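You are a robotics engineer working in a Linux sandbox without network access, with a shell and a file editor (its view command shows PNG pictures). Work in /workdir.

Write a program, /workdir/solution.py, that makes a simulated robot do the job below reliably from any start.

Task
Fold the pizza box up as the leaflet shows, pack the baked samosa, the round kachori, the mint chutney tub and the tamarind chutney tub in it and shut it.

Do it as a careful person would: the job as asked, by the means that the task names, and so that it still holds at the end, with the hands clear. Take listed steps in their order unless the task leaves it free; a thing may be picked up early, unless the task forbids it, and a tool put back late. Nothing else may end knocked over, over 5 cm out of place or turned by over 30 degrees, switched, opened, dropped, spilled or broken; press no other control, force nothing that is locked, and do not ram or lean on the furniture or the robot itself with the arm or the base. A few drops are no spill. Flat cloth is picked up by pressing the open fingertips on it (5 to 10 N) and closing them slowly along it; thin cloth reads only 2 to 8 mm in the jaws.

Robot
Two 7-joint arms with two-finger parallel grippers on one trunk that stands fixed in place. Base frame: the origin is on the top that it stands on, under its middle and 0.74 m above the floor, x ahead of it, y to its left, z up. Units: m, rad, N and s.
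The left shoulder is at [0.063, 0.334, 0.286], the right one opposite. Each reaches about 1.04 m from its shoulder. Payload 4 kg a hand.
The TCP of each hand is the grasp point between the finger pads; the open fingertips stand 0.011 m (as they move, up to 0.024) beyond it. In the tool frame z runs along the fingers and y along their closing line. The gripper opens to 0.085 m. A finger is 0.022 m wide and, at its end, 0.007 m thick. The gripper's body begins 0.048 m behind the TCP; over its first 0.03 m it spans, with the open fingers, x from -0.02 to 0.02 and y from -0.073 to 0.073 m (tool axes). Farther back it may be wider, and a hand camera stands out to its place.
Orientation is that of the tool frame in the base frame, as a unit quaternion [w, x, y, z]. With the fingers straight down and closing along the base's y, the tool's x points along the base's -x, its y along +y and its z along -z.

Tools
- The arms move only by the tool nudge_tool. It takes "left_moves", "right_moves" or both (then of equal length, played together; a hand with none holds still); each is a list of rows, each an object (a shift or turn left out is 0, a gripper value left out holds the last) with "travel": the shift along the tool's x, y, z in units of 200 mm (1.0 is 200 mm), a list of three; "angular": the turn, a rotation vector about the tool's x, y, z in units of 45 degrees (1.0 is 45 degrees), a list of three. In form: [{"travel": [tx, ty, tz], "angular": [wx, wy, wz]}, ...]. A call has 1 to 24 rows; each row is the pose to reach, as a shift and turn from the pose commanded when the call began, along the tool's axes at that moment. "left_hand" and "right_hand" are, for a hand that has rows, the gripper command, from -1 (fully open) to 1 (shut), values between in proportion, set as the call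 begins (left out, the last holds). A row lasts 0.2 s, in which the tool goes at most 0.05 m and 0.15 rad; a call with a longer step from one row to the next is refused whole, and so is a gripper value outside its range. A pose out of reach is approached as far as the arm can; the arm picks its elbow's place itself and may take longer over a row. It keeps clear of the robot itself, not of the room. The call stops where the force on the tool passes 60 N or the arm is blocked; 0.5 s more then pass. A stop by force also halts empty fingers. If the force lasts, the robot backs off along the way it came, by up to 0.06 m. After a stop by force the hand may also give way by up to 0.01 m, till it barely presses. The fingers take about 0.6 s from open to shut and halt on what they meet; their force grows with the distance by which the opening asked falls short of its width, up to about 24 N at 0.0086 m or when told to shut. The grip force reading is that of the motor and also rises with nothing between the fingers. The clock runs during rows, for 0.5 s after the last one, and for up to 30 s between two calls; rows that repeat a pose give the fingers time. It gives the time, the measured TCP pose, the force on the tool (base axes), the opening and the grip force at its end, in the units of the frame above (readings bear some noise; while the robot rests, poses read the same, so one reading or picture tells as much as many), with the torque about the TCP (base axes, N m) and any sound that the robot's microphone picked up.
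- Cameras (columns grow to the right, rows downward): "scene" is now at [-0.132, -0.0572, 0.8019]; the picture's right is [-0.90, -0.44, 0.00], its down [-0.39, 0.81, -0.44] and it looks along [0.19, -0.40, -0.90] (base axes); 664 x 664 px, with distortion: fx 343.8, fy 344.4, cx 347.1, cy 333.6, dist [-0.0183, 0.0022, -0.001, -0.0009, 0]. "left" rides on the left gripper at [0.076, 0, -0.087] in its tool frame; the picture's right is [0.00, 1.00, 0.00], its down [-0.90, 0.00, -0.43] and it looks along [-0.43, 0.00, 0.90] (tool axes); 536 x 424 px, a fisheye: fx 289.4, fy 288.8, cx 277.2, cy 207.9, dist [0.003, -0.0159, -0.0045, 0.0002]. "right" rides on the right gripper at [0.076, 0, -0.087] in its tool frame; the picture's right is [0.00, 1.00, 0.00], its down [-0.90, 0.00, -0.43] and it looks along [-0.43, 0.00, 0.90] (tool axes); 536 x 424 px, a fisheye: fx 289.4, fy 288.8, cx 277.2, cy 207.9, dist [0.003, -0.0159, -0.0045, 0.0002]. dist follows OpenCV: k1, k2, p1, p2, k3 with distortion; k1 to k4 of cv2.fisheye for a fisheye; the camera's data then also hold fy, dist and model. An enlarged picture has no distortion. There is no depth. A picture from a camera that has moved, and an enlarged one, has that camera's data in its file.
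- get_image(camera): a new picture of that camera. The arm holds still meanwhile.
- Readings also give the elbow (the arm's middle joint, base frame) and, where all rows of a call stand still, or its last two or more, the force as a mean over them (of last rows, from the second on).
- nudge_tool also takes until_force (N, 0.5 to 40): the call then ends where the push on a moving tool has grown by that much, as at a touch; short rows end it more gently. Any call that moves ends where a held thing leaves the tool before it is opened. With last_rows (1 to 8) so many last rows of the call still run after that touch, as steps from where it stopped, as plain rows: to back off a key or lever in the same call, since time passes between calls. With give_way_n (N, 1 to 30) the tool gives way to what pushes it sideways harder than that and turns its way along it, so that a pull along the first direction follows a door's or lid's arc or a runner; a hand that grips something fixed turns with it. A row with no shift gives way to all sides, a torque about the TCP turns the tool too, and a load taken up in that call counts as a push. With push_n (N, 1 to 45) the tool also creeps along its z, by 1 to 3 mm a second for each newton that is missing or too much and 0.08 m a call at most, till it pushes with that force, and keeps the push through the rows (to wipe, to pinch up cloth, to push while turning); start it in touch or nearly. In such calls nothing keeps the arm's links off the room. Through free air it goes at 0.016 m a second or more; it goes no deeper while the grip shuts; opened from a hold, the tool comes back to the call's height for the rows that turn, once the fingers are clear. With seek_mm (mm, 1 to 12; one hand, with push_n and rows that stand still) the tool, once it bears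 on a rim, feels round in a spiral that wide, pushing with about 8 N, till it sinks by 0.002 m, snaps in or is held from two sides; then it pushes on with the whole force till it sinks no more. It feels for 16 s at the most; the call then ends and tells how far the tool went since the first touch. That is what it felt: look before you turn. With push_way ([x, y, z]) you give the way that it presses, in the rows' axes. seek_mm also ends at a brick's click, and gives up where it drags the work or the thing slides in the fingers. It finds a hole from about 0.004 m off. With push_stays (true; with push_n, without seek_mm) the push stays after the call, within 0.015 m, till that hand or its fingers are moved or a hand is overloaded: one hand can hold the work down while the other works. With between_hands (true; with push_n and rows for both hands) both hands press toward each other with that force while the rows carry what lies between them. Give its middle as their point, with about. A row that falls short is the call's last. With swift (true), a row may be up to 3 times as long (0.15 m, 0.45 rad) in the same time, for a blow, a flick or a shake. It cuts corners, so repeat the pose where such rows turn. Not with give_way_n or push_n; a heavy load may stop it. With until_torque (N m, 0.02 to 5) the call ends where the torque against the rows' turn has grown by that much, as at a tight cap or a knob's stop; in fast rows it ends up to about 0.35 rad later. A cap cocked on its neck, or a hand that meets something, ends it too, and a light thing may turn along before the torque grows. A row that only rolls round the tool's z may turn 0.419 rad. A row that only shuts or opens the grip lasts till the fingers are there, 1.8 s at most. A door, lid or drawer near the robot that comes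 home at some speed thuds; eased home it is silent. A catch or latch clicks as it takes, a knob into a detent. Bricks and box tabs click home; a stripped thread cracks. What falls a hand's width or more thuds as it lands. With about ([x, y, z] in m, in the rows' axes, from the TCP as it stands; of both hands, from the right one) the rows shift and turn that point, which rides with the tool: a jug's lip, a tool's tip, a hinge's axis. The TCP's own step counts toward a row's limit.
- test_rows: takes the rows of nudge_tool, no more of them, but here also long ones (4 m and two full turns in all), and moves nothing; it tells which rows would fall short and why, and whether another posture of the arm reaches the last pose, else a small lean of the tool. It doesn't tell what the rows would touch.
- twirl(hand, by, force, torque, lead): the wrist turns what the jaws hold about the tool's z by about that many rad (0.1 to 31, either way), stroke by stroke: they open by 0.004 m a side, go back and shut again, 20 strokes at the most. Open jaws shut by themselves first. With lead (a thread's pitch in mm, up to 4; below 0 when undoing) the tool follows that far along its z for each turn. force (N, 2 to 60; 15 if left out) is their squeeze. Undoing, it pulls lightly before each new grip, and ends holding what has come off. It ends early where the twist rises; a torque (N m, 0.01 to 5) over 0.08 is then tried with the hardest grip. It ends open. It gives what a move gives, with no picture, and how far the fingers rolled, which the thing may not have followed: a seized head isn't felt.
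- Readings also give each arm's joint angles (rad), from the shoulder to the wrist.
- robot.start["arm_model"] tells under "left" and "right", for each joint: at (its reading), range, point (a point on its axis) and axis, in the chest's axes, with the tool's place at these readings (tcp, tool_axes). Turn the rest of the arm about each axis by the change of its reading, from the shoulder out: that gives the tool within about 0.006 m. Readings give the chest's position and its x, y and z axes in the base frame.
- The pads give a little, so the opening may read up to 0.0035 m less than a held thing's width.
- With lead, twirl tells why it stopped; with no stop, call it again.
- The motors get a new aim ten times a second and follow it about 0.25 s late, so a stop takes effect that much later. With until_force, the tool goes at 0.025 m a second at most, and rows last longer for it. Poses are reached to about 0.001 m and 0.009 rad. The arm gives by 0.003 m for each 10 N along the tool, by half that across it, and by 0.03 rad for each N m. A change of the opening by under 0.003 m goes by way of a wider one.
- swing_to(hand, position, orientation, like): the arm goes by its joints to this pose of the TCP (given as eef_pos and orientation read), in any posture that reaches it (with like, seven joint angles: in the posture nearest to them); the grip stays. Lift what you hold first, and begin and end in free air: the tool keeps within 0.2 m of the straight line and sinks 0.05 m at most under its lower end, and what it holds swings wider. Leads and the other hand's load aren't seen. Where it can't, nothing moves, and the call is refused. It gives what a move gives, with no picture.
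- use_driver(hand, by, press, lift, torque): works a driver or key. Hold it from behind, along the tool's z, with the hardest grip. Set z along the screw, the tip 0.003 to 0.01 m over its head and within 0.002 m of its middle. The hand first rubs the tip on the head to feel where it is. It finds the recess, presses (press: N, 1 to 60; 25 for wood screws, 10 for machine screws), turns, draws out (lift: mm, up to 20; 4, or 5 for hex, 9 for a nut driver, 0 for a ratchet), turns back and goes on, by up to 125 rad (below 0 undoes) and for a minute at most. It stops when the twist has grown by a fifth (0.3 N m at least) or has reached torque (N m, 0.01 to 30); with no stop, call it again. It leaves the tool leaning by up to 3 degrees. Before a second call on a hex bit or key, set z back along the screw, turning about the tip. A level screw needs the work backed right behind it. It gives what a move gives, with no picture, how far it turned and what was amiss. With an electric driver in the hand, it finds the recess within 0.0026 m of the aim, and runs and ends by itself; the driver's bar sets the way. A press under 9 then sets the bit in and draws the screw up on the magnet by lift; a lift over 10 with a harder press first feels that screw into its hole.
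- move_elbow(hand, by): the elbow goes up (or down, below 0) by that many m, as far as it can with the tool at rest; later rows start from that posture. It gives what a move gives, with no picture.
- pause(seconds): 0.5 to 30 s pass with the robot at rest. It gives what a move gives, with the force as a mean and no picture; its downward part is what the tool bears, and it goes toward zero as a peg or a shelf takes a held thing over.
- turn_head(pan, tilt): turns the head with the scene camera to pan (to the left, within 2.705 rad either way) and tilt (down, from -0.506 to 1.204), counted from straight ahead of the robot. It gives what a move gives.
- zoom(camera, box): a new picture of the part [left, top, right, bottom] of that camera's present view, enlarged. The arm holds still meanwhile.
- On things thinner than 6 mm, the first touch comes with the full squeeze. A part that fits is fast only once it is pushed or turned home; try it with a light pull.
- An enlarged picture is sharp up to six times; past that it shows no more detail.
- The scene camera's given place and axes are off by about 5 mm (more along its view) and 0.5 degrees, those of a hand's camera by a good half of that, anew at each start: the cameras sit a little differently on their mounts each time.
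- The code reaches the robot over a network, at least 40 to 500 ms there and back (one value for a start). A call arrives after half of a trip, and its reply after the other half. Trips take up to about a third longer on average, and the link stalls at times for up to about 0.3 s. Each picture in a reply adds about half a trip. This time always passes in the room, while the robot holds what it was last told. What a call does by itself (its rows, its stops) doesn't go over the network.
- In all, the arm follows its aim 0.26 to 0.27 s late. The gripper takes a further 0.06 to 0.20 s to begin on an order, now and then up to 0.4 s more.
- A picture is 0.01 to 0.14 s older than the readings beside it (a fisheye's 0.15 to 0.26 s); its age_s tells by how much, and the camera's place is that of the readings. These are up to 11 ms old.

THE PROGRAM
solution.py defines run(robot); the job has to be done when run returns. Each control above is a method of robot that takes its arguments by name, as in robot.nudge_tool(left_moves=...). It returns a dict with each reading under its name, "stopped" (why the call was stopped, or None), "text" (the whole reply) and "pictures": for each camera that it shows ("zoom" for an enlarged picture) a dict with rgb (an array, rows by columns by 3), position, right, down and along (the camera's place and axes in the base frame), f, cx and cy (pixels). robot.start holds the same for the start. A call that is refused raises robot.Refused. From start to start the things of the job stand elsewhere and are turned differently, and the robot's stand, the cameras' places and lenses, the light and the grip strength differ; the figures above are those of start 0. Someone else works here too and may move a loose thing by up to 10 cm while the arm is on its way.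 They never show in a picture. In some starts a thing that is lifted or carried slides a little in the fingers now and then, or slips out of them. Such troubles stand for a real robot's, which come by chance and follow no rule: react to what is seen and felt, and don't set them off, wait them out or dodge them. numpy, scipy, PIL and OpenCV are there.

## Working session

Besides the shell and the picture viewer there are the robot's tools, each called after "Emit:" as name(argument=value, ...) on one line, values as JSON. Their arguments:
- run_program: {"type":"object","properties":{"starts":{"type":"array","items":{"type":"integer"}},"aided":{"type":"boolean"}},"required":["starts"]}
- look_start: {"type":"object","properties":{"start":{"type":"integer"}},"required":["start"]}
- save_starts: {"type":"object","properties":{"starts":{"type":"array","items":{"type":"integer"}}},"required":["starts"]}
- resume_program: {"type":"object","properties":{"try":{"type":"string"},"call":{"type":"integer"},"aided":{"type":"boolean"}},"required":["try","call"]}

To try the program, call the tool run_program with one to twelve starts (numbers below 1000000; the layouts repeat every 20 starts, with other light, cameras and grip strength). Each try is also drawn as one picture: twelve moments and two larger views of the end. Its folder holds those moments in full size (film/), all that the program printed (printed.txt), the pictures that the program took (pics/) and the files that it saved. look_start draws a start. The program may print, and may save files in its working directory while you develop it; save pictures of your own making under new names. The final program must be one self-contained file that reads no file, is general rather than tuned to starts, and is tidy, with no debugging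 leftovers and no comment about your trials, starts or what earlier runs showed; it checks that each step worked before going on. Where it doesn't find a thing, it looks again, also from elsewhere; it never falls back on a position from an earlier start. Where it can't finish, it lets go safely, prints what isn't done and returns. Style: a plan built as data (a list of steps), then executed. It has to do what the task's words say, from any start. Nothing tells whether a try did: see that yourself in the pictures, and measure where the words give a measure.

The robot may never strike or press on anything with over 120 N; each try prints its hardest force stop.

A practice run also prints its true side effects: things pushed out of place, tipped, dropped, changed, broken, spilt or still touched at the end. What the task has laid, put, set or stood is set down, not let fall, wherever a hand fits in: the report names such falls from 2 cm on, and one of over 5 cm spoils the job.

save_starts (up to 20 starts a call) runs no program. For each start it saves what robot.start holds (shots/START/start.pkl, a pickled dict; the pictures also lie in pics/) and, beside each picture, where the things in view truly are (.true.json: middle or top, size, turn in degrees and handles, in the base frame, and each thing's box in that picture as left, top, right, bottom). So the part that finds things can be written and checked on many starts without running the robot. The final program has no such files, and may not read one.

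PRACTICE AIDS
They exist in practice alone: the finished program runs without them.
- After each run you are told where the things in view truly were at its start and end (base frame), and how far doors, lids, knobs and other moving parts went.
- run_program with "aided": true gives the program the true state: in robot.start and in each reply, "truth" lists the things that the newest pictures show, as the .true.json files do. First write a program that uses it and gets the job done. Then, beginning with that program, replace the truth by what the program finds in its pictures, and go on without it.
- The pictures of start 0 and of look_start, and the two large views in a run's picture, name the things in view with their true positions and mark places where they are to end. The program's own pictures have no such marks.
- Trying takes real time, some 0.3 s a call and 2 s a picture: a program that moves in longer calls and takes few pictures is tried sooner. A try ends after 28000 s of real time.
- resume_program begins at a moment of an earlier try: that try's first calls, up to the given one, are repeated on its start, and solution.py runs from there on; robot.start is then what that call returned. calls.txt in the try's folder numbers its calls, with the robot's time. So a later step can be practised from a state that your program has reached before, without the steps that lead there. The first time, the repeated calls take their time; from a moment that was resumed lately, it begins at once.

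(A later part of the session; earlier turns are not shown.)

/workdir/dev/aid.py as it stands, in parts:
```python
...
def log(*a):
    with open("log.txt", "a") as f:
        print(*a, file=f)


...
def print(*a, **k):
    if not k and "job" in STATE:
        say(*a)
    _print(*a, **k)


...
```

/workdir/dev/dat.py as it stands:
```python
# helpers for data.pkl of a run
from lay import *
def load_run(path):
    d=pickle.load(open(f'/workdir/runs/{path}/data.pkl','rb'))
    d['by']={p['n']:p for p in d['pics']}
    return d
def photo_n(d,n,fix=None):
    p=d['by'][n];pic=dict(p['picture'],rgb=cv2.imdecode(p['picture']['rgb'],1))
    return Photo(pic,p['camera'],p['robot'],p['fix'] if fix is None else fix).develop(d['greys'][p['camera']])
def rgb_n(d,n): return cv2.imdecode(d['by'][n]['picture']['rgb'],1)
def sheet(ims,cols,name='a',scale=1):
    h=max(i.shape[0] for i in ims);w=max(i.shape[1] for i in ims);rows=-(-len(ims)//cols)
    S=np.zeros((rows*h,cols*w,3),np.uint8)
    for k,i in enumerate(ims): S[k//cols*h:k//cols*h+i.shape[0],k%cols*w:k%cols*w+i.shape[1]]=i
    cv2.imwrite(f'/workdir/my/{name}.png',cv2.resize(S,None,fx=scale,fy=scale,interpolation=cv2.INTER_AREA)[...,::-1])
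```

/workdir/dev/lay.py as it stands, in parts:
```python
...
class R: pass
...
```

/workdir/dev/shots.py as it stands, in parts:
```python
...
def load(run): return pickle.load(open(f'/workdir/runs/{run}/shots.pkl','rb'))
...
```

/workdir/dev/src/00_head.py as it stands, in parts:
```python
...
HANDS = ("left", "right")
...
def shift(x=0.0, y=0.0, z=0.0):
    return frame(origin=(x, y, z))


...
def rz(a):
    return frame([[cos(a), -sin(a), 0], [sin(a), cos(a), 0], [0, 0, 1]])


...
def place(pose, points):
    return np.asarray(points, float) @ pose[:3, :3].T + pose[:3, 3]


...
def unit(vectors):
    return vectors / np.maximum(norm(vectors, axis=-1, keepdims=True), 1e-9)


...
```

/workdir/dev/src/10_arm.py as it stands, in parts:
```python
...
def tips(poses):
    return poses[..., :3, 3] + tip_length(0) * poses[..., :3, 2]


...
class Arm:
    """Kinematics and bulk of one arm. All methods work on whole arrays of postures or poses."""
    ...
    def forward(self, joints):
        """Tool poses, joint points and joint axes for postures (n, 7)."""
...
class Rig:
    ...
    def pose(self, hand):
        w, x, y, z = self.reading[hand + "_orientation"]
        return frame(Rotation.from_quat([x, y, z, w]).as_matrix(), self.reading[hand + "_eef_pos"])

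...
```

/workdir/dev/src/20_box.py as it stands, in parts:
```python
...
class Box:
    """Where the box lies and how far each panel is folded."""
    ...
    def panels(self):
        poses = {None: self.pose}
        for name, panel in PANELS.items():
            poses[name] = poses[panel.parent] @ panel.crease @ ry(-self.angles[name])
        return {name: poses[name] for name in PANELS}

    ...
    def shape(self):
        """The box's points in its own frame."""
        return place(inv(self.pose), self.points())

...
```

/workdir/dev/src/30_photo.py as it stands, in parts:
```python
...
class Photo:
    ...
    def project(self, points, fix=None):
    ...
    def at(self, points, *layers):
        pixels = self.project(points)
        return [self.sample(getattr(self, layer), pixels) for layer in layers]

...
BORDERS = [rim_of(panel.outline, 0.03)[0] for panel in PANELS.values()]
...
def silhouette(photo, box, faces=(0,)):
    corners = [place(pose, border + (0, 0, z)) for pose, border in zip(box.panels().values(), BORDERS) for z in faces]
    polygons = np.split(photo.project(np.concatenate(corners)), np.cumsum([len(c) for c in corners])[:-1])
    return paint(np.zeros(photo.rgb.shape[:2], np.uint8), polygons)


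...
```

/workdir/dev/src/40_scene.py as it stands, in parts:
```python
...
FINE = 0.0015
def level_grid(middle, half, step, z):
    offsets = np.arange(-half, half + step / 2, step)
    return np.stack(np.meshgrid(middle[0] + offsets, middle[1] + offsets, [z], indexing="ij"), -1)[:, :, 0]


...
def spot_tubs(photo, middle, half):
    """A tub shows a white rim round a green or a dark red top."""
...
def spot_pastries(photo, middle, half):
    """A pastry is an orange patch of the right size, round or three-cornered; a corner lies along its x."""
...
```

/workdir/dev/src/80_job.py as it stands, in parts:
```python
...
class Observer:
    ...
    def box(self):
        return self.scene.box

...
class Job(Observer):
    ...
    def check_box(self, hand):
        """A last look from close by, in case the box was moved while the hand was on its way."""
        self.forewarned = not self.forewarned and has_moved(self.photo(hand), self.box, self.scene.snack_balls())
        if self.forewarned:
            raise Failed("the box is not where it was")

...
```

```bash
cd /workdir/dev; cat > t31.py <<'EOF'
from dat import *
ims=[]
d=load_run('040_start101')
T=np.array([0.019,-0.104,0.02])
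def crop(d,n,P,half=50):
    ph=photo_n(d,n);u,v=np.round(ph.project(P)).astype(int);im=rgb_n(d,n).copy();im[~ph.open]=im[~ph.open]//2+(0,0,100)
    if not(0<=u<im.shape[1] and 0<=v<im.shape[0]): return None
    im=np.pad(im,((half,half),(half,half),(0,0)))[v:v+2*half,u:u+2*half];im=cv2.resize(im,(200,200));cv2.putText(im,str(n),(2,16),0,0.6,(255,255,255),2);return im
for n in range(1,23):
    c=crop(d,n,T)
    if c is not None: ims.append(c)
ims.append(crop(d,18,np.array([0.3,0.74,0.012])));ims.append(crop(d,14,np.array([0.18,0.25,0.012])))
d=load_run('040_start100')
for n,P in((4,(0.17,0.05,0.012)),(38,(0.23,-0.05,0.032)),(16,(0.23,-0.18,0.032)),(17,(0.09,0.63,0.032)),(19,(0.32,-0.36,0.012))): ims.append(crop(d,n,np.array(P)))
sheet(ims,7)
EOF
OMP_NUM_THREADS=1 python3 t31.py; ls ../runs/040_start118/pics | head -20
```

```text
000_left.json
000_left.png
000_right.json
000_right.png
000_scene.json
000_scene.png
006_scene.json
006_scene.png
008_scene.json
008_scene.png
010_scene.json
010_scene.png
014_left.json
014_left.png
019_right.json
019_right.png
023_left.json
023_left.png
027_right.json
027_right.png
```

View /workdir/my/a.png

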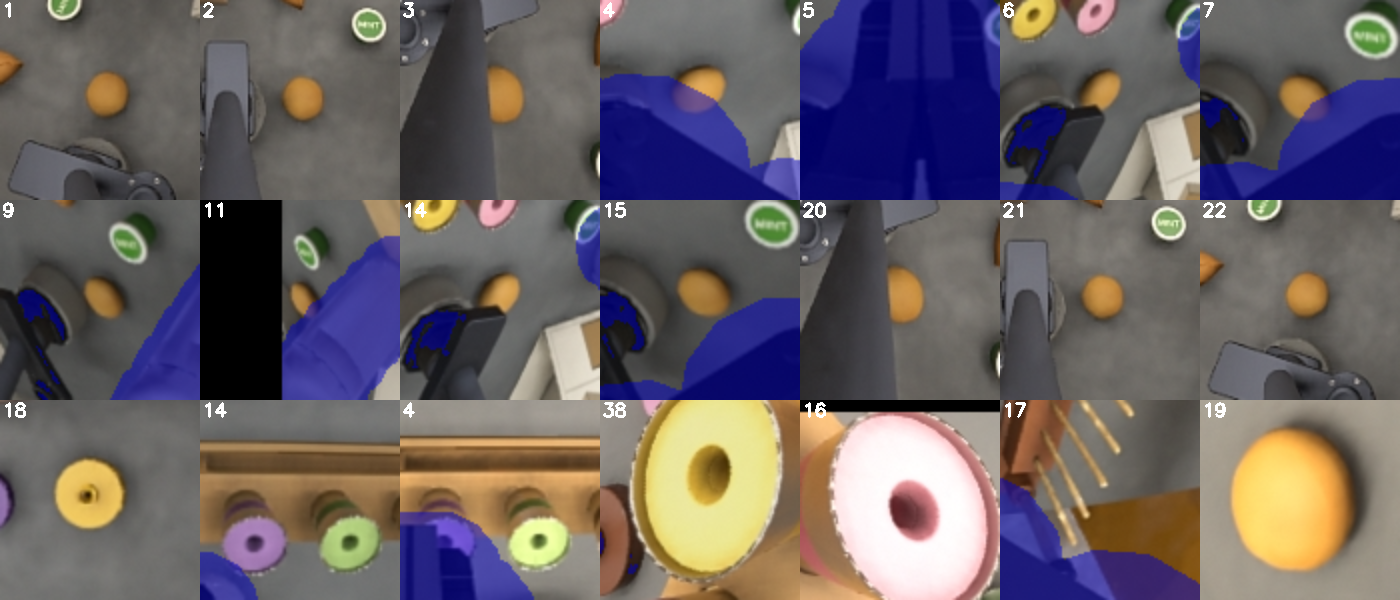

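```bash
cd /workdir/dev; cat > t32.py <<'EOF'
from dat import *
import sys
rows=[]
for path in sys.argv[1:]:
    d=load_run(path)
    for n,p in d['by'].items():
        if n>60: continue
        ph=photo_n(d,n,d['fixes'][p['camera']]);eye=ph.mount[:3,3];win=eye+ph.mount[:3,2]*eye[2]*0.7
        for s in itertools.chain(spot_tubs(ph,win,0.36),spot_pastries(ph,win,0.36)):
            t=p['truth'].get(s.name);err=norm(s.pose[:2,3]-t['centre'][:2]) if t else 9
            tub='tub' in s.name
            g=level_grid(s.pose[:2,3],0.054,FINE,0.032 if tub else 0.012);r=norm(g[...,:2]-s.pose[:2,3],axis=-1)
            L,W,G,P,O=ph.at(g,'light','warmth','green','plain','open')
            i=(r>0.006)&(r<0.016);rim=(r>0.020)&(r<0.023);out=(r>0.042)&(r<0.052)
            rimL=(np.clip(L,-0.3,1)-abs(W)-abs(G))[rim]
            f=[np.median(W[i]),np.median(G[i]),np.median(L[i]),L[r<0.008].min()-np.median(L[i]),np.percentile(rimL,15),np.median(L[rim]),P[out].sum()/max(O[out].sum(),1),np.median(G[i]/W[i].clip(0.1))]
            rows.append((path[-3:],n,p['camera'][0],s.name[:5],float(s.quality),float(unit(eye-s.pose[:3,3])[2]),1000*err,np.array(f)))
pickle.dump(rows,open('/tmp/rows.pkl','wb'))
EOF
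(OMP_NUM_THREADS=1 python3 t32.py 040_start{100,101,102,105,106,107,108,111,114,119}); cat > t33.py <<'EOF'
import pickle,numpy as np
np.set_printoptions(precision=2,suppress=True,linewidth=200)
rows=pickle.load(open('/tmp/rows.pkl','rb'))
print('q steep | W G L dip rim15 rimL plainout hue')
for nm in ('baked','round','mint ','tamar'):
  for cams in ('lr','s'):
    g=np.array([np.r_[r[4],r[5],r[7],r[6]] for r in rows if r[3]==nm and r[6]<16 and r[2] in cams]);b=[r for r in rows if r[3]==nm and r[6]>=16 and r[2] in cams]
    print(nm,cams,len(g),'bad',len(b))
    if len(g): print(np.percentile(g,[0,5,50,95,100],axis=0))
    for r in sorted(b,key=lambda r:-r[4])[:8]: print('    ',r[:3],np.r_[r[4],r[5],r[7]],round(r[6]))
EOF
python3 t33.py
```

```text
q steep | W G L dip rim15 rimL plainout hue
baked lr 65 bad 5
[[ 0.8   0.63  0.94  0.14 -0.28 -0.36 -1.73 -0.46  0.51  0.12  3.45]
 [ 0.83  0.67  0.95  0.14 -0.16 -0.26 -1.7  -0.37  0.59  0.13  4.18]
 [ 0.93  0.83  1.04  0.16  0.11 -0.04 -1.51 -0.12  1.    0.15  6.52]
 [ 0.98  0.97  1.09  0.17  0.26  0.02 -1.33  0.04  1.    0.17 10.33]
 [ 1.    1.    1.14  0.18  0.34  0.02 -1.16  0.12  1.    0.17 10.76]]
     ('100', 4, 'l') [ 0.92  0.87  0.68  0.09 -0.36 -0.34 -1.15 -0.14  0.06  0.13] 485
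     ('101', 14, 'l') [ 0.88  0.88  0.7   0.07 -0.33 -0.45 -1.25 -0.19  0.28  0.11] 343
     ('100', 19, 'r') [ 0.74  0.77  0.71  0.21  0.32 -0.06 -1.45  0.18  1.    0.3 ] 153
     ('100', 33, 'l') [ 0.72  0.84  0.69  0.09 -0.46 -0.52 -1.08 -0.22  0.67  0.13] 338
     ('100', 27, 'l') [ 0.71  0.84  0.69  0.09 -0.46 -0.55 -1.07 -0.21  0.68  0.13] 338
baked s 14 bad 8
[[ 0.91  0.91  1.    0.13  0.06 -0.08 -1.43 -0.19  0.53  0.13  1.14]
 [ 0.91  0.91  1.    0.14  0.07 -0.07 -1.4  -0.13  0.53  0.13  1.14]
 [ 0.97  0.94  1.03  0.15  0.16 -0.03 -1.25 -0.04  1.    0.15  5.9 ]
 [ 0.99  0.96  1.05  0.16  0.2   0.   -1.12  0.04  1.    0.16 10.65]
 [ 0.99  0.96  1.06  0.16  0.2   0.01 -1.09  0.05  1.    0.16 10.85]]
     ('108', 13, 's') [ 0.95  0.91  1.04  0.14  0.19 -0.04 -1.13 -0.05  1.    0.13] 21
     ('108', 14, 's') [ 0.95  0.9   1.03  0.14  0.23 -0.07 -1.28 -0.09  1.    0.14] 20
     ('108', 2, 's') [ 0.95  0.91  1.03  0.13  0.15 -0.04 -1.2  -0.1   1.    0.12] 22
     ('108', 1, 's') [ 0.95  0.9   1.04  0.13  0.12 -0.08 -1.37 -0.19  1.    0.13] 20
     ('114', 1, 's') [ 0.84  0.91  0.91  0.22 -0.11 -0.44 -1.14 -0.17  0.19  0.25] 374
     ('102', 12, 's') [ 0.79  0.88  0.92  0.23 -0.48 -0.09 -1.08 -0.17  0.15  0.23] 293
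     ('114', 14, 's') [ 0.78  0.91  0.92  0.24 -0.09 -0.42 -1.09 -0.13  0.19  0.26] 374
     ('101', 2, 's') [ 0.73  0.93  0.9   0.24  0.02 -0.49 -1.23 -0.25  0.23  0.28] 212
round lr 57 bad 1
[[ 0.81  0.7   0.75  0.16 -0.3  -0.11 -1.66 -0.32  0.77  0.16  0.08]
 [ 0.84  0.74  0.87  0.17 -0.16 -0.09 -1.61 -0.23  0.79  0.17  0.51]
 [ 0.95  0.89  0.94  0.18  0.23 -0.01 -1.32  0.09  1.    0.19  1.77]
 [ 0.99  0.99  0.99  0.18  0.35  0.01 -1.04  0.23  1.    0.21  3.35]
 [ 1.    0.99  1.02  0.2   0.46  0.02 -1.01  0.32  1.    0.26  4.65]]
     ('101', 18, 'l') [ 0.92  0.95  0.9   0.25  0.3  -1.54 -0.83  0.35  1.    0.28] 885
round s 20 bad 4
[[ 0.92  0.86  0.92  0.16  0.09 -0.05 -1.33 -0.02  0.99  0.16  2.17]
 [ 0.92  0.86  0.92  0.16  0.11 -0.05 -1.3  -0.01  0.99  0.17  2.25]
 [ 0.95  0.93  0.94  0.17  0.26 -0.02 -1.21  0.15  1.    0.18  9.75]
 [ 0.98  0.98  0.98  0.18  0.32  0.01 -0.99  0.2   1.    0.19 15.34]
 [ 0.98  0.98  0.98  0.18  0.34  0.01 -0.97  0.22  1.    0.2  15.49]]
     ('105', 3, 's') [ 0.97  0.89  0.34  0.06 -0.08 -0.19 -1.06  0.22  1.    0.19] 752
     ('105', 2, 's') [ 0.96  0.89  0.31  0.06 -0.02 -0.23 -1.1   0.2   1.    0.2 ] 754
     ('114', 13, 's') [ 0.75  0.92  0.91  0.29  0.43 -1.48 -1.36  0.35  0.39  0.32] 162
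     ('114', 2, 's') [ 0.72  0.92  0.89  0.28  0.39 -1.51 -1.44  0.29  0.37  0.31] 163
mint  lr 85 bad 143
[[ 0.36  0.48  0.1   0.25 -0.68 -0.4  -0.44  0.    0.7   1.37  0.14]
 [ 0.56  0.54  0.14  0.3  -0.43 -0.28 -0.15  0.27  0.78  1.45  0.45]
 [ 1.    0.79  0.28  0.54  0.03 -0.14  0.31  0.58  1.    1.84  3.09]
 [ 1.    0.97  0.48  0.81  0.26 -0.03  0.55  0.72  1.    2.21  7.62]
 [ 1.    0.99  0.57  0.87  0.32 -0.03  0.68  0.82  1.    2.49 12.31]]
     ('100', 38, 'l') [ 1.    0.81  0.34  0.18  0.29 -0.99 -0.4   0.29  0.32  0.54] 170
     ('102', 19, 'r') [ 0.91  0.85  0.76  0.11  0.33 -0.4  -1.63  0.55  0.3   0.15] 1221
     ('107', 11, 'r') [ 0.91  0.92  0.77  0.11  0.31 -0.4  -1.7   0.54  0.31  0.2 ] 1219
     ('102', 11, 'r') [ 0.91  0.85  0.75  0.12  0.44 -0.38 -1.5   0.65  0.32  0.2 ] 1221
     ('107', 9, 'r') [ 0.71  0.76  0.99  0.17  0.17 -0.27 -2.08  0.37  0.24  0.19] 1179
     ('107', 9, 'r') [ 0.71  0.77  1.48  0.33 -0.06 -0.09 -2.16  0.24  0.2   0.23] 1163
     ('107', 11, 'r') [ 0.7   0.94  0.92  0.15  0.22 -0.32 -1.83  0.47  0.32  0.18] 1191
     ('102', 19, 'r') [ 0.7   0.87  0.9   0.14  0.24 -0.31 -1.62  0.49  0.31  0.16] 1193
mint  s 28 bad 58
[[ 0.39  0.85  0.13  0.27  0.02 -0.17  0.27  0.5   1.    1.83  0.37]
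 [ 0.6   0.86  0.13  0.27  0.05 -0.14  0.33  0.51  1.    1.86  1.97]
 [ 1.    0.93  0.22  0.42  0.15 -0.11  0.4   0.63  1.    1.93  6.85]
 [ 1.    0.96  0.26  0.5   0.34 -0.06  0.54  0.7   1.    2.18 13.15]
 [ 1.    0.97  0.27  0.5   0.42 -0.06  0.56  0.72  1.    2.22 14.84]]
     ('119', 9, 's') [ 0.59  0.92  1.48  0.33  0.04 -0.06 -2.08  0.07  0.15  0.22] 1110
     ('119', 3, 's') [ 0.58  0.92  1.41  0.31  0.06 -0.07 -2.07  0.07  0.15  0.22] 1110
     ('106', 3, 's') [ 0.58  0.92  1.4   0.3   0.05 -0.07 -2.07  0.11  0.18  0.23] 997
     ('106', 3, 's') [ 0.57  0.89  1.38  0.29  0.05 -0.15 -2.04  0.15  0.21  0.22] 1060
     ('106', 9, 's') [ 0.57  0.92  1.4   0.3   0.05 -0.07 -2.07  0.1   0.18  0.23] 997
     ('106', 9, 's') [ 0.55  0.89  1.38  0.29  0.05 -0.15 -2.06  0.15  0.21  0.22] 1060
     ('119', 3, 's') [ 0.55  0.89  1.47  0.33  0.02 -0.12 -2.07  0.1   0.2   0.22] 1173
     ('119', 9, 's') [ 0.55  0.89  1.47  0.33  0.02 -0.1  -2.06  0.1   0.2   0.23] 1173
tamar lr 112 bad 374
[[ 0.31  0.42  0.19 -0.18 -1.05 -0.58 -1.27  0.13  0.44 -0.37  0.08]
 [ 0.58  0.56  0.29 -0.17 -0.83 -0.39 -0.04  0.29  0.79 -0.28  0.73]
 [ 1.    0.81  0.71 -0.13 -0.41 -0.16  0.33  0.58  0.99 -0.19  2.73]
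 [ 1.    0.98  1.09 -0.07  0.11 -0.04  0.56  0.71  1.   -0.11  7.25]
 [ 1.    1.    1.51 -0.03  0.36 -0.01  0.7   0.84  1.   -0.03 11.32]]
     ('100', 16, 'l') [ 0.85  0.88 -0.06 -0.03  0.5  -1.53  0.4   0.5   0.41 -0.25] 155
     ('100', 22, 'r') [ 0.58  0.42  0.12  0.02  0.06 -0.36  0.04  0.32  0.72  0.18] 368
     ('101', 18, 'l') [ 0.56  0.83  0.12  0.02  0.06 -0.47 -0.07  0.34  0.88  0.12] 724
     ('106', 5, 'r') [ 0.54  0.82  0.12  0.01  0.13 -0.9  -0.03  0.6   1.    0.07] 537
     ('119', 44, 'r') [ 0.53  0.6   0.   -0.   -0.06 -0.01 -0.09  0.    0.67 -0.04] 38
     ('101', 14, 'l') [ 0.51  0.84  0.   -0.07 -0.05 -0.35 -0.4   0.39  0.76 -0.72] 731
     ('119', 42, 'r') [ 0.5   0.6   0.01 -0.01 -0.08 -0.06 -0.13 -0.01  0.67 -0.06] 38
     ('106', 25, 'l') [ 0.49  0.69  0.8   0.09 -0.31 -0.57 -1.16 -0.01  0.47  0.11] 291
tamar s 23 bad 228
[[ 0.38  0.84  0.26 -0.15 -0.58 -0.38  0.1   0.47  0.87 -0.31  1.76]
 [ 0.89  0.84  0.29 -0.15 -0.44 -0.32  0.3   0.47  0.87 -0.29  2.25]
 [ 1.    0.92  0.57 -0.1  -0.22 -0.17  0.41  0.57  0.97 -0.22  8.37]
 [ 1.    0.95  0.76 -0.08  0.14 -0.07  0.54  0.71  1.   -0.12 15.37]
 [ 1.    0.95  0.89 -0.08  0.22 -0.06  0.56  0.72  1.   -0.11 15.7 ]]
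     ('102', 3, 's') [ 0.53  0.85  0.39 -0.44  0.32 -0.97 -0.46  0.33  0.85 -1.13] 442
     ('102', 12, 's') [ 0.52  0.85  0.38 -0.44  0.41 -0.93 -0.34  0.42  0.88 -1.16] 442
     ('101', 20, 's') [ 0.47  0.92  0.58 -0.04 -0.29 -0.47 -0.72  0.02  0.19 -0.06] 225
     ('100', 14, 's') [ 0.44  0.88  0.27 -0.37  0.42 -0.65 -0.19  0.42  0.91 -1.36] 280
     ('114', 1, 's') [ 0.43  0.85  0.23  0.02  0.43 -0.31  0.22  0.6   0.72  0.08] 397
     ('119', 9, 's') [ 0.43  0.89  0.07  0.   -0.04 -0.1  -0.18  0.36  0.29  0.03] 454
     ('114', 3, 's') [ 0.42  0.92  0.18 -0.    0.11 -0.55 -0.14  0.36  0.88 -0.01] 959
     ('101', 3, 's') [ 0.42  0.88  0.1   0.01  0.32 -0.53  0.24  0.55  0.79  0.08] 785
```

```bash
cd /workdir/dev; grep -h -B3 "box is not where" ../runs/040_start{106,119,100}/log.txt | grep -E "picture|Setback" | cut -c1-80; cat > t31.py <<'EOF'
from dat import *
import re
ims=[]
for run in ('106','119','100'):
    d=load_run('040_start'+run);L=open(f'/workdir/runs/040_start{run}/log.txt').read()
    n=int(re.findall(r'picture (\d+)',L[:L.index('box is not where')])[-1])
    lk=[l for l in d['looks'] if l['n']>n][0];box=Box(lk['pose'],lk['angles']);ph=photo_n(d,n)
    inside=ndimage.binary_erosion(silhouette(ph,box),iterations=14,border_value=1)&ph.open
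    im=rgb_n(d,n).copy();im[inside&ph.plain]=(255,0,0);im[~ph.open]=im[~ph.open]//2+(0,0,100);ims.append(im)
    for pose,bd in zip(box.panels().values(),BORDERS): cv2.polylines(im,[np.int32(ph.project(place(pose,bd)))],True,(0,255,0),1)
sheet(ims,3)
EOF
OMP_NUM_THREADS=1 python3 t31.py
```

```text
picture 20 left
## [213s] Setback: the box is not where it was
picture 20 left
## [184s] Setback: the box is not where it was
picture 92 left
## [694s] Setback: the box is not where it was
```

View /workdir/my/a.png

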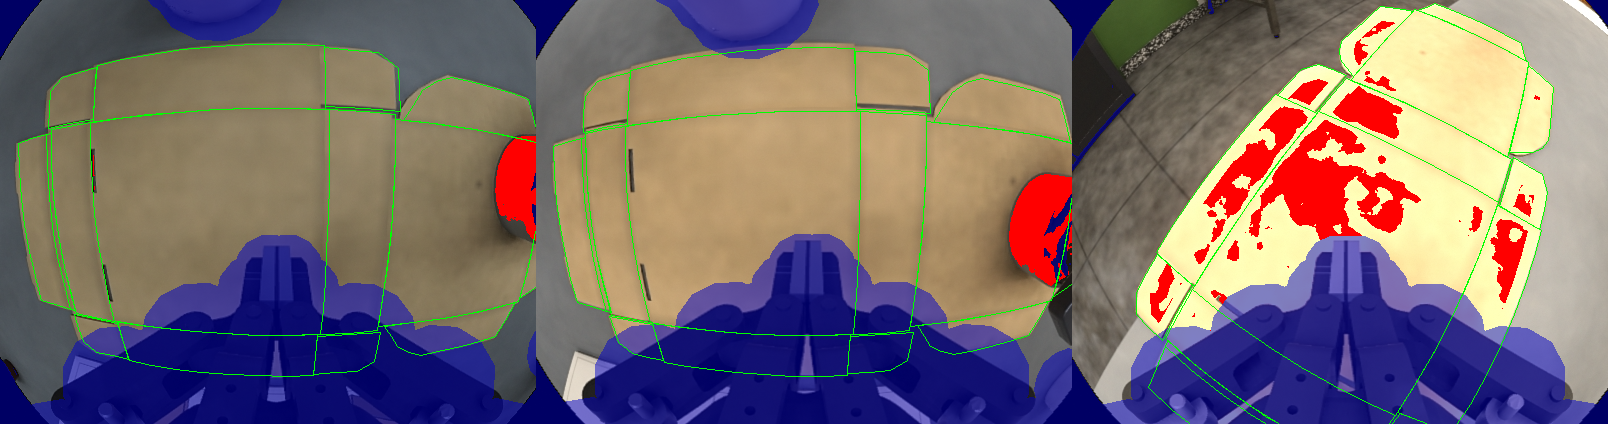

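```bash
cd /workdir/dev; sed -n 60,64p ../runs/040_start102/calls.txt | cut -c1-300; cat > t34.py <<'EOF'
from dat import *
import re
from scipy.optimize import least_squares
data=[]
for run in ('100','101','102','106','107','108','111','119'):
    d=load_run('040_start'+run);arms={h[0]:Arm(d['arm_model'][h],shift(z=0.2858)) for h in HANDS}
    L=open(f'/workdir/runs/040_start{run}/log.txt').read().splitlines();yaw=0;st=0
    for l in L:
        m=re.search(r'(look|calibrate).*\((\S+),(\S+),(\S+)\)',l)
        if m: yaw=float(m[4])
        if re.match(r'## .* fold .* worker',l): st=1;side=1 if 'right side' in l[:40] else -1;prev=None;continue
        if st==1 and l.startswith('picture'): st=2;continue
        if st==2 and 'nudge' in l:
            v=[np.array(x.split(),float) for x in re.findall(r'\[([^\]]*)\]',l)];tip,F,O,q=v[:4];h=l.split()[3]
            if 'stopped' in l or (prev and (h!=prev[0] or int(l.split()[4][1:])>3)): st=0;continue
            if prev:
                _,t0,F0,depth=prev;side_=np.array([-6*side,0])
                give=np.clip(depth/max(F0[2],3),.0003,.001);grown=F0[:2]*max(1,40/max(F0[2],10))-side_
                step=np.clip(np.r_[grown/1600,(F0[2]-40)*give],-.015,.015);R=rz(yaw)[:3,:3]
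                pose,pts,ax=arms[h].forward(q[None]);P=tips(pose)[0]
                data.append((np.cross(ax[0],P-pts[0]),R@(step-(tip-t0)/1000),R@(F-F0),pose[0,:3,2]));depth-=step[2]
            else: depth=0.012
            prev=(h,tip,F,depth)
def res(p):
    out=[]
    for J,dx,dF,z in data:
        C=J.T@(J*np.array([p[0],p[1],p[2],p[2],p[3],p[3],p[3]])[:,None])*1e-3+p[4]*1e-3*np.eye(3)
        out+=list(np.linalg.solve(C,-dx)-dF)
    return np.array(out)
r=least_squares(res,[1,1,1,3,.15],loss='soft_l1');print(len(data),r.x,np.percentile(abs(res(r.x)),[50,90,99]),np.percentile([abs(d[2]) for d in data],[50,90]))
r=least_squares(lambda p:res([p[0],p[0],p[0],p[1],p[2]]),[1,3,.15],loss='soft_l1');p=r.x;print(p,np.percentile(abs(res([p[0],p[0],p[0],p[1],p[2]])),[50,90,99]))
EOF
OMP_NUM_THREADS=1 python3 t34.py
```

```text
60 119.6 s get_image
61 121.7 s nudge_tool
62 122.9 s move_elbow
63 123.2 s get_image
64 127.1 s nudge_tool
76 [0.826 1.028 0.911 1.083 0.298] [0.929 2.319 5.475] [ 5.787 11.256]
[0.991 0.776 0.303] [0.916 2.309 5.728]
```

```bash
cd /workdir; grep -A24 "270s. fold" runs/040_start119/log.txt | grep -v "stops so far" | cut -c1-190 | sed 's/ w 0[^q]*q/ q/; s/rt[0-9.]* nudge_//'; grep -B8 "STOP.*right hand" runs/040_start100/log.txt | grep -v "stops so far" | cut -c1-190 | sed 's/ w 0[^q]*q/ q/; s/rt[0-9.]* nudge_//'; grep -B6 "out of reach" runs/040_start118/log.txt | head -12| cut -c1-290
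```

```text
## [270s] fold left side worker right (0, -24, 0, 1) 0.033 holder ((np.float64(0.04), 0), 30, 37) 0.040 cpu 0.7
275.0  l n14  tip [120.5 -60.  192.6] F [ 0.5 -0.6  0.4] O [-0.   0.6 -0.5] q [ 0.82  0.85 -0.02  0.95 -0.44  1.15  0.14] 
278.3  l n13  tip [31.  -3.8 86.2] F [-0.1 -0.6 -0.6] O [-0.6  0.6 -0.5] q [ 0.67  0.88 -0.45  1.5  -0.41  0.44  1.28] 
279.9 rt2.1 move_e l n0 0.026703695761668193 tip [30.9 -3.9 86.6] F [ 0.3 -0.7  0.1] O [ 0.3 -0.3 -0.7] q [ 0.8   0.84 -0.22  1.51 -0.76  0.51  1.54] 
picture 32 left
282.2  l n7  tip [28.9 -5.8  9.2] F [ 2.1  5.1 15.6] O [ 0.6  1.1 -0.5] q [ 0.74  1.   -0.33  1.52 -0.82  0.35  1.72] 
283.5  l n3  tip [29.  -5.7  9.2] F [ 2.8  2.4 32.9] O [-0.4  0.2 -0.6] q [ 0.7   1.01 -0.38  1.55 -0.83  0.3   1.76] 
284.3  l n1  tip [29.  -5.7  9.1] F [ 6.7  4.2 40.3] O [-0.2 -0.1  0.5] q [ 0.7   1.01 -0.39  1.56 -0.83  0.29  1.76] 
285.2  l n1  tip [29.  -5.7  9.3] F [ 3.7 -0.1 37.3] O [0.1 1.1 0.3] q [ 0.69  1.01 -0.4   1.56 -0.83  0.27  1.78] 
288.7  r n14  tip [-109.6   12.3  167. ] F [ 0.3  0.7 -0.2] O [ 3.2 -1.5 37.4] q [ 0.03  0.05  0.64  2.31 -0.17  1.08 -0.27] 
291.9  r n13  tip [-163.4    6.3   86.8] F [ 0.8 -0.9 -0.2] O [ 4.3 -1.7 36.8] q [-0.03  0.49  0.91  2.36 -0.39  0.94 -1.1 ] 
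293.6 rt3.7 move_e r n0 0.032891252816616416 tip [-163.1    6.2   86.4] F [-0.6 -0.3 -0.4] O [ 3.4 -2.2 37. ] q [-0.33  0.4   0.49  2.35 -0.22  0.87 -1.36] 
295.7  r n7  tip [-161.2    6.7    4.1] F [0.6 0.7 0.1] O [ 3.9 -0.9 36.9] q [-0.44  0.66  0.35  2.4  -0.42  0.57 -1.18] 
297.5  r n5  tip [-152.     6.7    2.5] F [0.9 0.4 0.1] O [0.9 0.4 2.6] q [-0.39  0.67  0.35  2.4  -0.43  0.58 -1.23] stopped in row 5 (left hand): the force on the
## [298s] STOP nudge_tool right stopped in row 5 (left hand): the force on the tool passed its limit at 60 N (the readings
## [298s] Setback: the right hand did not arrive: stopped in row 5 (left hand): the force on the tool passed its limit at 60 N (the readings are from after the stop); the commanded pose is n
299.2  r n5  tip [-154.9    7.4  119.7] F [ 0.4 -0.6  0.6] O [0.4 0.9 3.7] q [-0.23  0.3   0.55  2.31 -0.17  1.   -1.46] 
301.4  l n7  tip [34.5 -7.  82.9] F [ 0.2 -0.4 -0.4] O [-0.4 -0.5  0.1] q [ 0.8   0.85 -0.21  1.5  -0.76  0.52  1.55] 
304.0  l n8  tip [ 78.9 140.6 255.1] F [-0.1  0.6  0.1] O [ 0.1 -0.6  0. ] q [ 1.    0.28 -0.06  1.72 -0.27  0.79  1.46] 
306.1  r n6  tip [-80.5 -21.2 253.1] F [ 0.4 -0.3  0.1] O [ 0.2 -0.2 -0.3] q [-0.22 -0.02  0.54  2.09 -0.3   1.38 -1.5 ] 
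344.9  r n14  tip [ 9.4 60.7 84.6] F [-0.4  0.5  0.5] O [ 0.   0.2 -0.5] q [-1.22  0.49 -0.5   2.11  0.57  0.86  0.41] 
346.3 rt1.9 move_e r n0 0.019560176637890996 tip [ 9.1 60.5 84.5] F [ 0.3 -0.7  0.2] O [-0.1  0.5 -0.7] q [-1.12  0.46 -0.36  2.12  0.5   0.83  0.48] 
picture 39 right
348.3  r n5  tip [ 8.2 60.9  5.7] F [ 0.2 -0.  -0.8] O [-0.9  0.2 -0.5] q [-1.02  0.65 -0.24  2.17  0.65  0.6   0.32] stopped in row 5 (right hand): the force on the t
## [348s] STOP nudge_tool right stopped in row 5 (right hand): the force on the tool passed its limit at 60 N (the reading
## [224s] transfer tamarind chutney tub (0.174,-0.236,0) to (0.310,-0.390,0)
233.2 rt9.2 nudge_ r n17  tip [ 279.  -363.3  315.1] F [-0.6 -0.7  0.2] O [0.1 0.6 0.4] w 0.0 29.9 q [ 2.1  -0.34  1.7   1.66  0.33  1.45  1.13] 
235.0 rt3.4 move_e r n0 0.02834757510538121 tip [ 278.9 -363.1  315.3] F [ 1.  -0.2 -0.5] O [-0.2  0.3  0.3] w 0.0 29.9 q [ 2.23 -0.2   2.01  1.65  0.18  1.41  1.32] 
239.0 rt5.3 nudge_ l n15  tip [  28.4 -312.9  108.2] F [ 0.4 -0.7 -0.4] O [0.3 0.4 0.4] w 0.0854 0.0 q [ 1.22  0.67 -0.19  1.61  0.11  0.62  0.13] 
picture 26 left
244.7 rt7.5 nudge_ l n23  tip [   2.8 -344.3  148.9] F [-0.2  0.1 -0.4] O [ 0.9  0.4 -0.7] w 0.0854 0.1 q [ 1.46  0.73  0.28  1.34 -0.49  1.02 -1.78] 
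       left hand out of reach, approached as far as the arm can: row 20 (row 20: the arm would meet the other arm; short by 0.005 m and 0.035 rad)
## [245s] Setback: the left hand did not arrive: out of reach
```

```bash
cd /workdir; grep -A26 "148s. fold" runs/040_start102/log.txt | tail -17 | cut -c1-190 | sed 's/ w 0[^q]*q/ q/; s/rt[0-9.]* nudge_//';  grep -A26 "119s. fold" runs/040_start108/log.txt | tail -20 | cut -c1-190 | sed 's/ w 0[^q]*q/ q/; s/rt[0-9.]* nudge_//'
```

```text
173.7  r n14  tip [-163.1    8.    79.9] F [ 0.1 -0.5 -0.6] O [ 5.   1.3 38. ] q [-0.28  0.57 -0.45  1.93  0.6   0.85 -0.78] 
175.2 rt3.6 move_e r n0 0.020193074803146797 tip [-163.1    8.3   80.1] F [-0.9 -0.2 -0.1] O [ 4.   1.1 38.2] q [-0.17  0.55 -0.29  1.93  0.5   0.81 -0.68] 
177.4  r n7  tip [-163.3    8.    -2.7] F [-0.  -0.4 -0.4] O [ 4.8  2.  38.4] q [-0.09  0.72 -0.18  1.99  0.61  0.59 -0.81] 
179.2  r n5  tip [-153.5    8.3   -2.7] F [-12.    1.3   0.5] O [ 4.4  1.7 37.8] q [-0.06  0.7  -0.15  2.04  0.63  0.53 -0.84] 
180.2  r n1  tip [-153.5    8.3   -1.6] F [-17.    3.3   0.2] O [ 4.6  2.4 37.3] q [-0.06  0.69 -0.14  2.05  0.64  0.52 -0.85] 
183.4  r n12  tip [-159.     9.1   -4.1] F [0.4 0.1 0.6] O [ 5.1  1.3 38.3] q [-0.08  0.71 -0.16  2.    0.6   0.57 -0.8 ] 
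186.1  r n9  tip [-124.9    8.3   35.8] F [-4.7  0.3 -1.9] O [ 5.2  2.2 38.7] q [-0.08  0.58 -0.19  2.1   0.56  0.61 -0.8 ] 
188.3  r n7  tip [-68.9   7.9  23.1] F [-20.6   7.6  23.8] O [ 5.1  1.8 37.5] q [ 0.06  0.54 -0.09  2.31  0.66  0.43 -0.98] 
196.6 rt17.0 pause r n0  tip [-62.9   7.1  16.6] F [-12.5   2.4  12.7] O [ 4.7  1.6 38.8] q [ 0.07  0.55 -0.08  2.32  0.66  0.41 -0.99] 
197.8  r n2  tip [-61.6   7.6  20.3] F [-1.9 -1.4  3.3] O [ 5.  -0.5 39. ] q [ 0.02  0.55 -0.14  2.3   0.66  0.45 -0.98] 
200.6  r n9  tip [-133.6    7.5  100.9] F [ 0.  -0.2  0.4] O [ 5.  1. 39.] q [-0.15  0.45 -0.28  2.    0.45  0.82 -0.66] 
203.3  r n7  tip [-81.5 138.1 250. ] F [ 0.1 -0.1  0.1] O [ 5.8  0.8 37.9] q [-0.92  0.42 -0.38  1.57 -0.03  1.56  0.33] 
204.5 rt2.6 move_e r n0 0.013993148181695716 tip [-81.4 138.  249.9] F [ 0.3 -0.2 -0.7] O [ 5.7  1.6 38.9] q [-0.92  0.42 -0.38  1.57 -0.03  1.56  0.33] 
206.9  l n7  tip [33.6  3.9 86. ] F [ 0.2 -0.2  0.2] O [-1.   0.3  0.1] q [ 1.7   0.85  0.29  1.66  1.39  0.35 -2.1 ] 
209.8  l n7  tip [  0.7 -51.  254.3] F [-0.5 -0.1  0.1] O [ 1.1 -0.4 -0.3] q [ 0.64  0.81 -0.95  1.12  0.48  1.09 -0.68] 
212.2 rt4.8 move_e l n0 0.05446691733956121 tip [  0.8 -51.  254.1] F [ 0.2  0.6 -0.7] O [-0.3 -0.4  0. ] q [ 0.9   0.66 -0.3   1.14 -0.09  1.04 -0.33] 
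picture 25 left
130.4  l n15  tip [-154.3  -67.7  127.3] F [-1.1 -0.4 -0.2] O [ 5.8  1.4 42.2] q [ 1.03  1.03  0.2   0.86 -0.7   0.95  0.45] 
133.8  l n14  tip [-163.   -52.6   85. ] F [ 0.6 -0.8  0.7] O [ 5.5 -0.5 42.1] q [ 1.27  1.14  0.6   0.76 -0.75  0.98 -1.08] 
135.2 rt3.9 move_e l n0 0.02640757744676358 tip [-163.2  -52.5   85.5] F [-0.2 -0.4  0.8] O [ 6.3  0.3 42.3] q [ 1.21  1.12  0.41  0.76 -0.55  0.94 -1.15] 
137.3  l n7  tip [-162.2  -53.6    2.5] F [-0.9  0.3  0. ] O [ 6.5  0.5 42.9] q [ 1.21  1.21  0.37  0.82 -0.58  0.78 -1.1 ] 
138.9  l n5  tip [-153.   -52.6    1.7] F [-9.2  1.7  0.9] O [ 6.5  0.9 42.4] q [ 1.24  1.2   0.38  0.84 -0.57  0.76 -1.13] 
139.9  l n2  tip [-152.9  -52.8    1.7] F [-13.1   1.7   0.1] O [ 6.6  1.1 42.6] q [ 1.25  1.2   0.39  0.84 -0.56  0.75 -1.14] 
140.7  l n1  tip [-152.1  -54.2    2.2] F [-14.    1.    0.6] O [ 6.7  0.6 41.6] q [ 1.25  1.2   0.39  0.86 -0.56  0.74 -1.14] 
144.5  l n12  tip [-157.2  -52.6    1.6] F [ 0.7 -1.   2.7] O [ 7.8 -0.2 43.2] q [ 1.22  1.21  0.36  0.82 -0.57  0.77 -1.12] 
147.0  l n9  tip [-130.5  -54.2   38.8] F [-8.2 -0.3  3.4] O [ 8.   0.2 43.6] q [ 1.28  1.14  0.4   0.85 -0.54  0.8  -1.18] 
149.0  l n7  tip [-66.9 -51.9  27.4] F [-9.2 -7.3 17.6] O [ 7.5 -0.4 41.7] q [ 1.39  1.14  0.41  0.9  -0.53  0.74 -1.27] 
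149.8  l n1  tip [-64.8 -52.   24.4] F [-10.3  -7.6  16. ] O [ 8.3 -0.9 43.5] q [ 1.39  1.15  0.41  0.9  -0.53  0.74 -1.27] 
150.7  l n1  tip [-62.3 -52.   20. ] F [-7.6 -6.8 16.2] O [ 8.  -1.1 41.2] q [ 1.39  1.16  0.4   0.9  -0.53  0.73 -1.27] 
151.5  l n1  tip [-61.9 -51.9  19.5] F [-7.4 -9.7 20. ] O [ 8.4 -0.  42.5] q [ 1.39  1.16  0.41  0.89 -0.53  0.74 -1.28] 
152.3  l n1  tip [-61.9 -51.7  19.3] F [ -7.2 -11.8  23.6] O [ 8.  -0.6 43.4] q [ 1.39  1.16  0.41  0.88 -0.53  0.74 -1.28] 
160.4 rt15.6 pause r n0  tip [51.6 27.9  4.9] F [ 7.8 -0.6 41.9] O [-7.  -7.7 23.7] q [-0.45  0.61  0.23  2.3   0.22  0.41 -2.4 ] 
161.4  l n2  tip [-62.2 -52.8  23.1] F [-3.5  0.5  3.1] O [ 8.1  0.6 42.2] q [ 1.38  1.15  0.4   0.89 -0.53  0.75 -1.27] 
163.9  l n9  tip [-133.6  -53.6  103.7] F [ 1.3 -0.9 -0.3] O [ 7.5 -0.5 42.2] q [ 1.26  1.08  0.39  0.78 -0.5   0.94 -1.22] 
166.9  l n7  tip [-145.5  -85.9  184.2] F [ 0.1  0.4 -0.3] O [ 7.3 -0.4 44.2] q [ 0.83  1.01 -0.01  0.88 -0.89  1.09 -0.76] 
169.0  r n7  tip [50.4 30.6 81.9] F [ 0.4 -0.4  0.6] O [ 1.  -0.2 -0.3] q [-0.47  0.39  0.21  2.23  0.22  0.69 -2.35] 
171.2  r n7  tip [ -1.7 120.6 268.4] F [-0.4 -0.3 -0.1] O [-0.3  0.7  0.8] q [-0.8   0.34  0.16  1.52 -0.12  1.49 -1.86] 
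```

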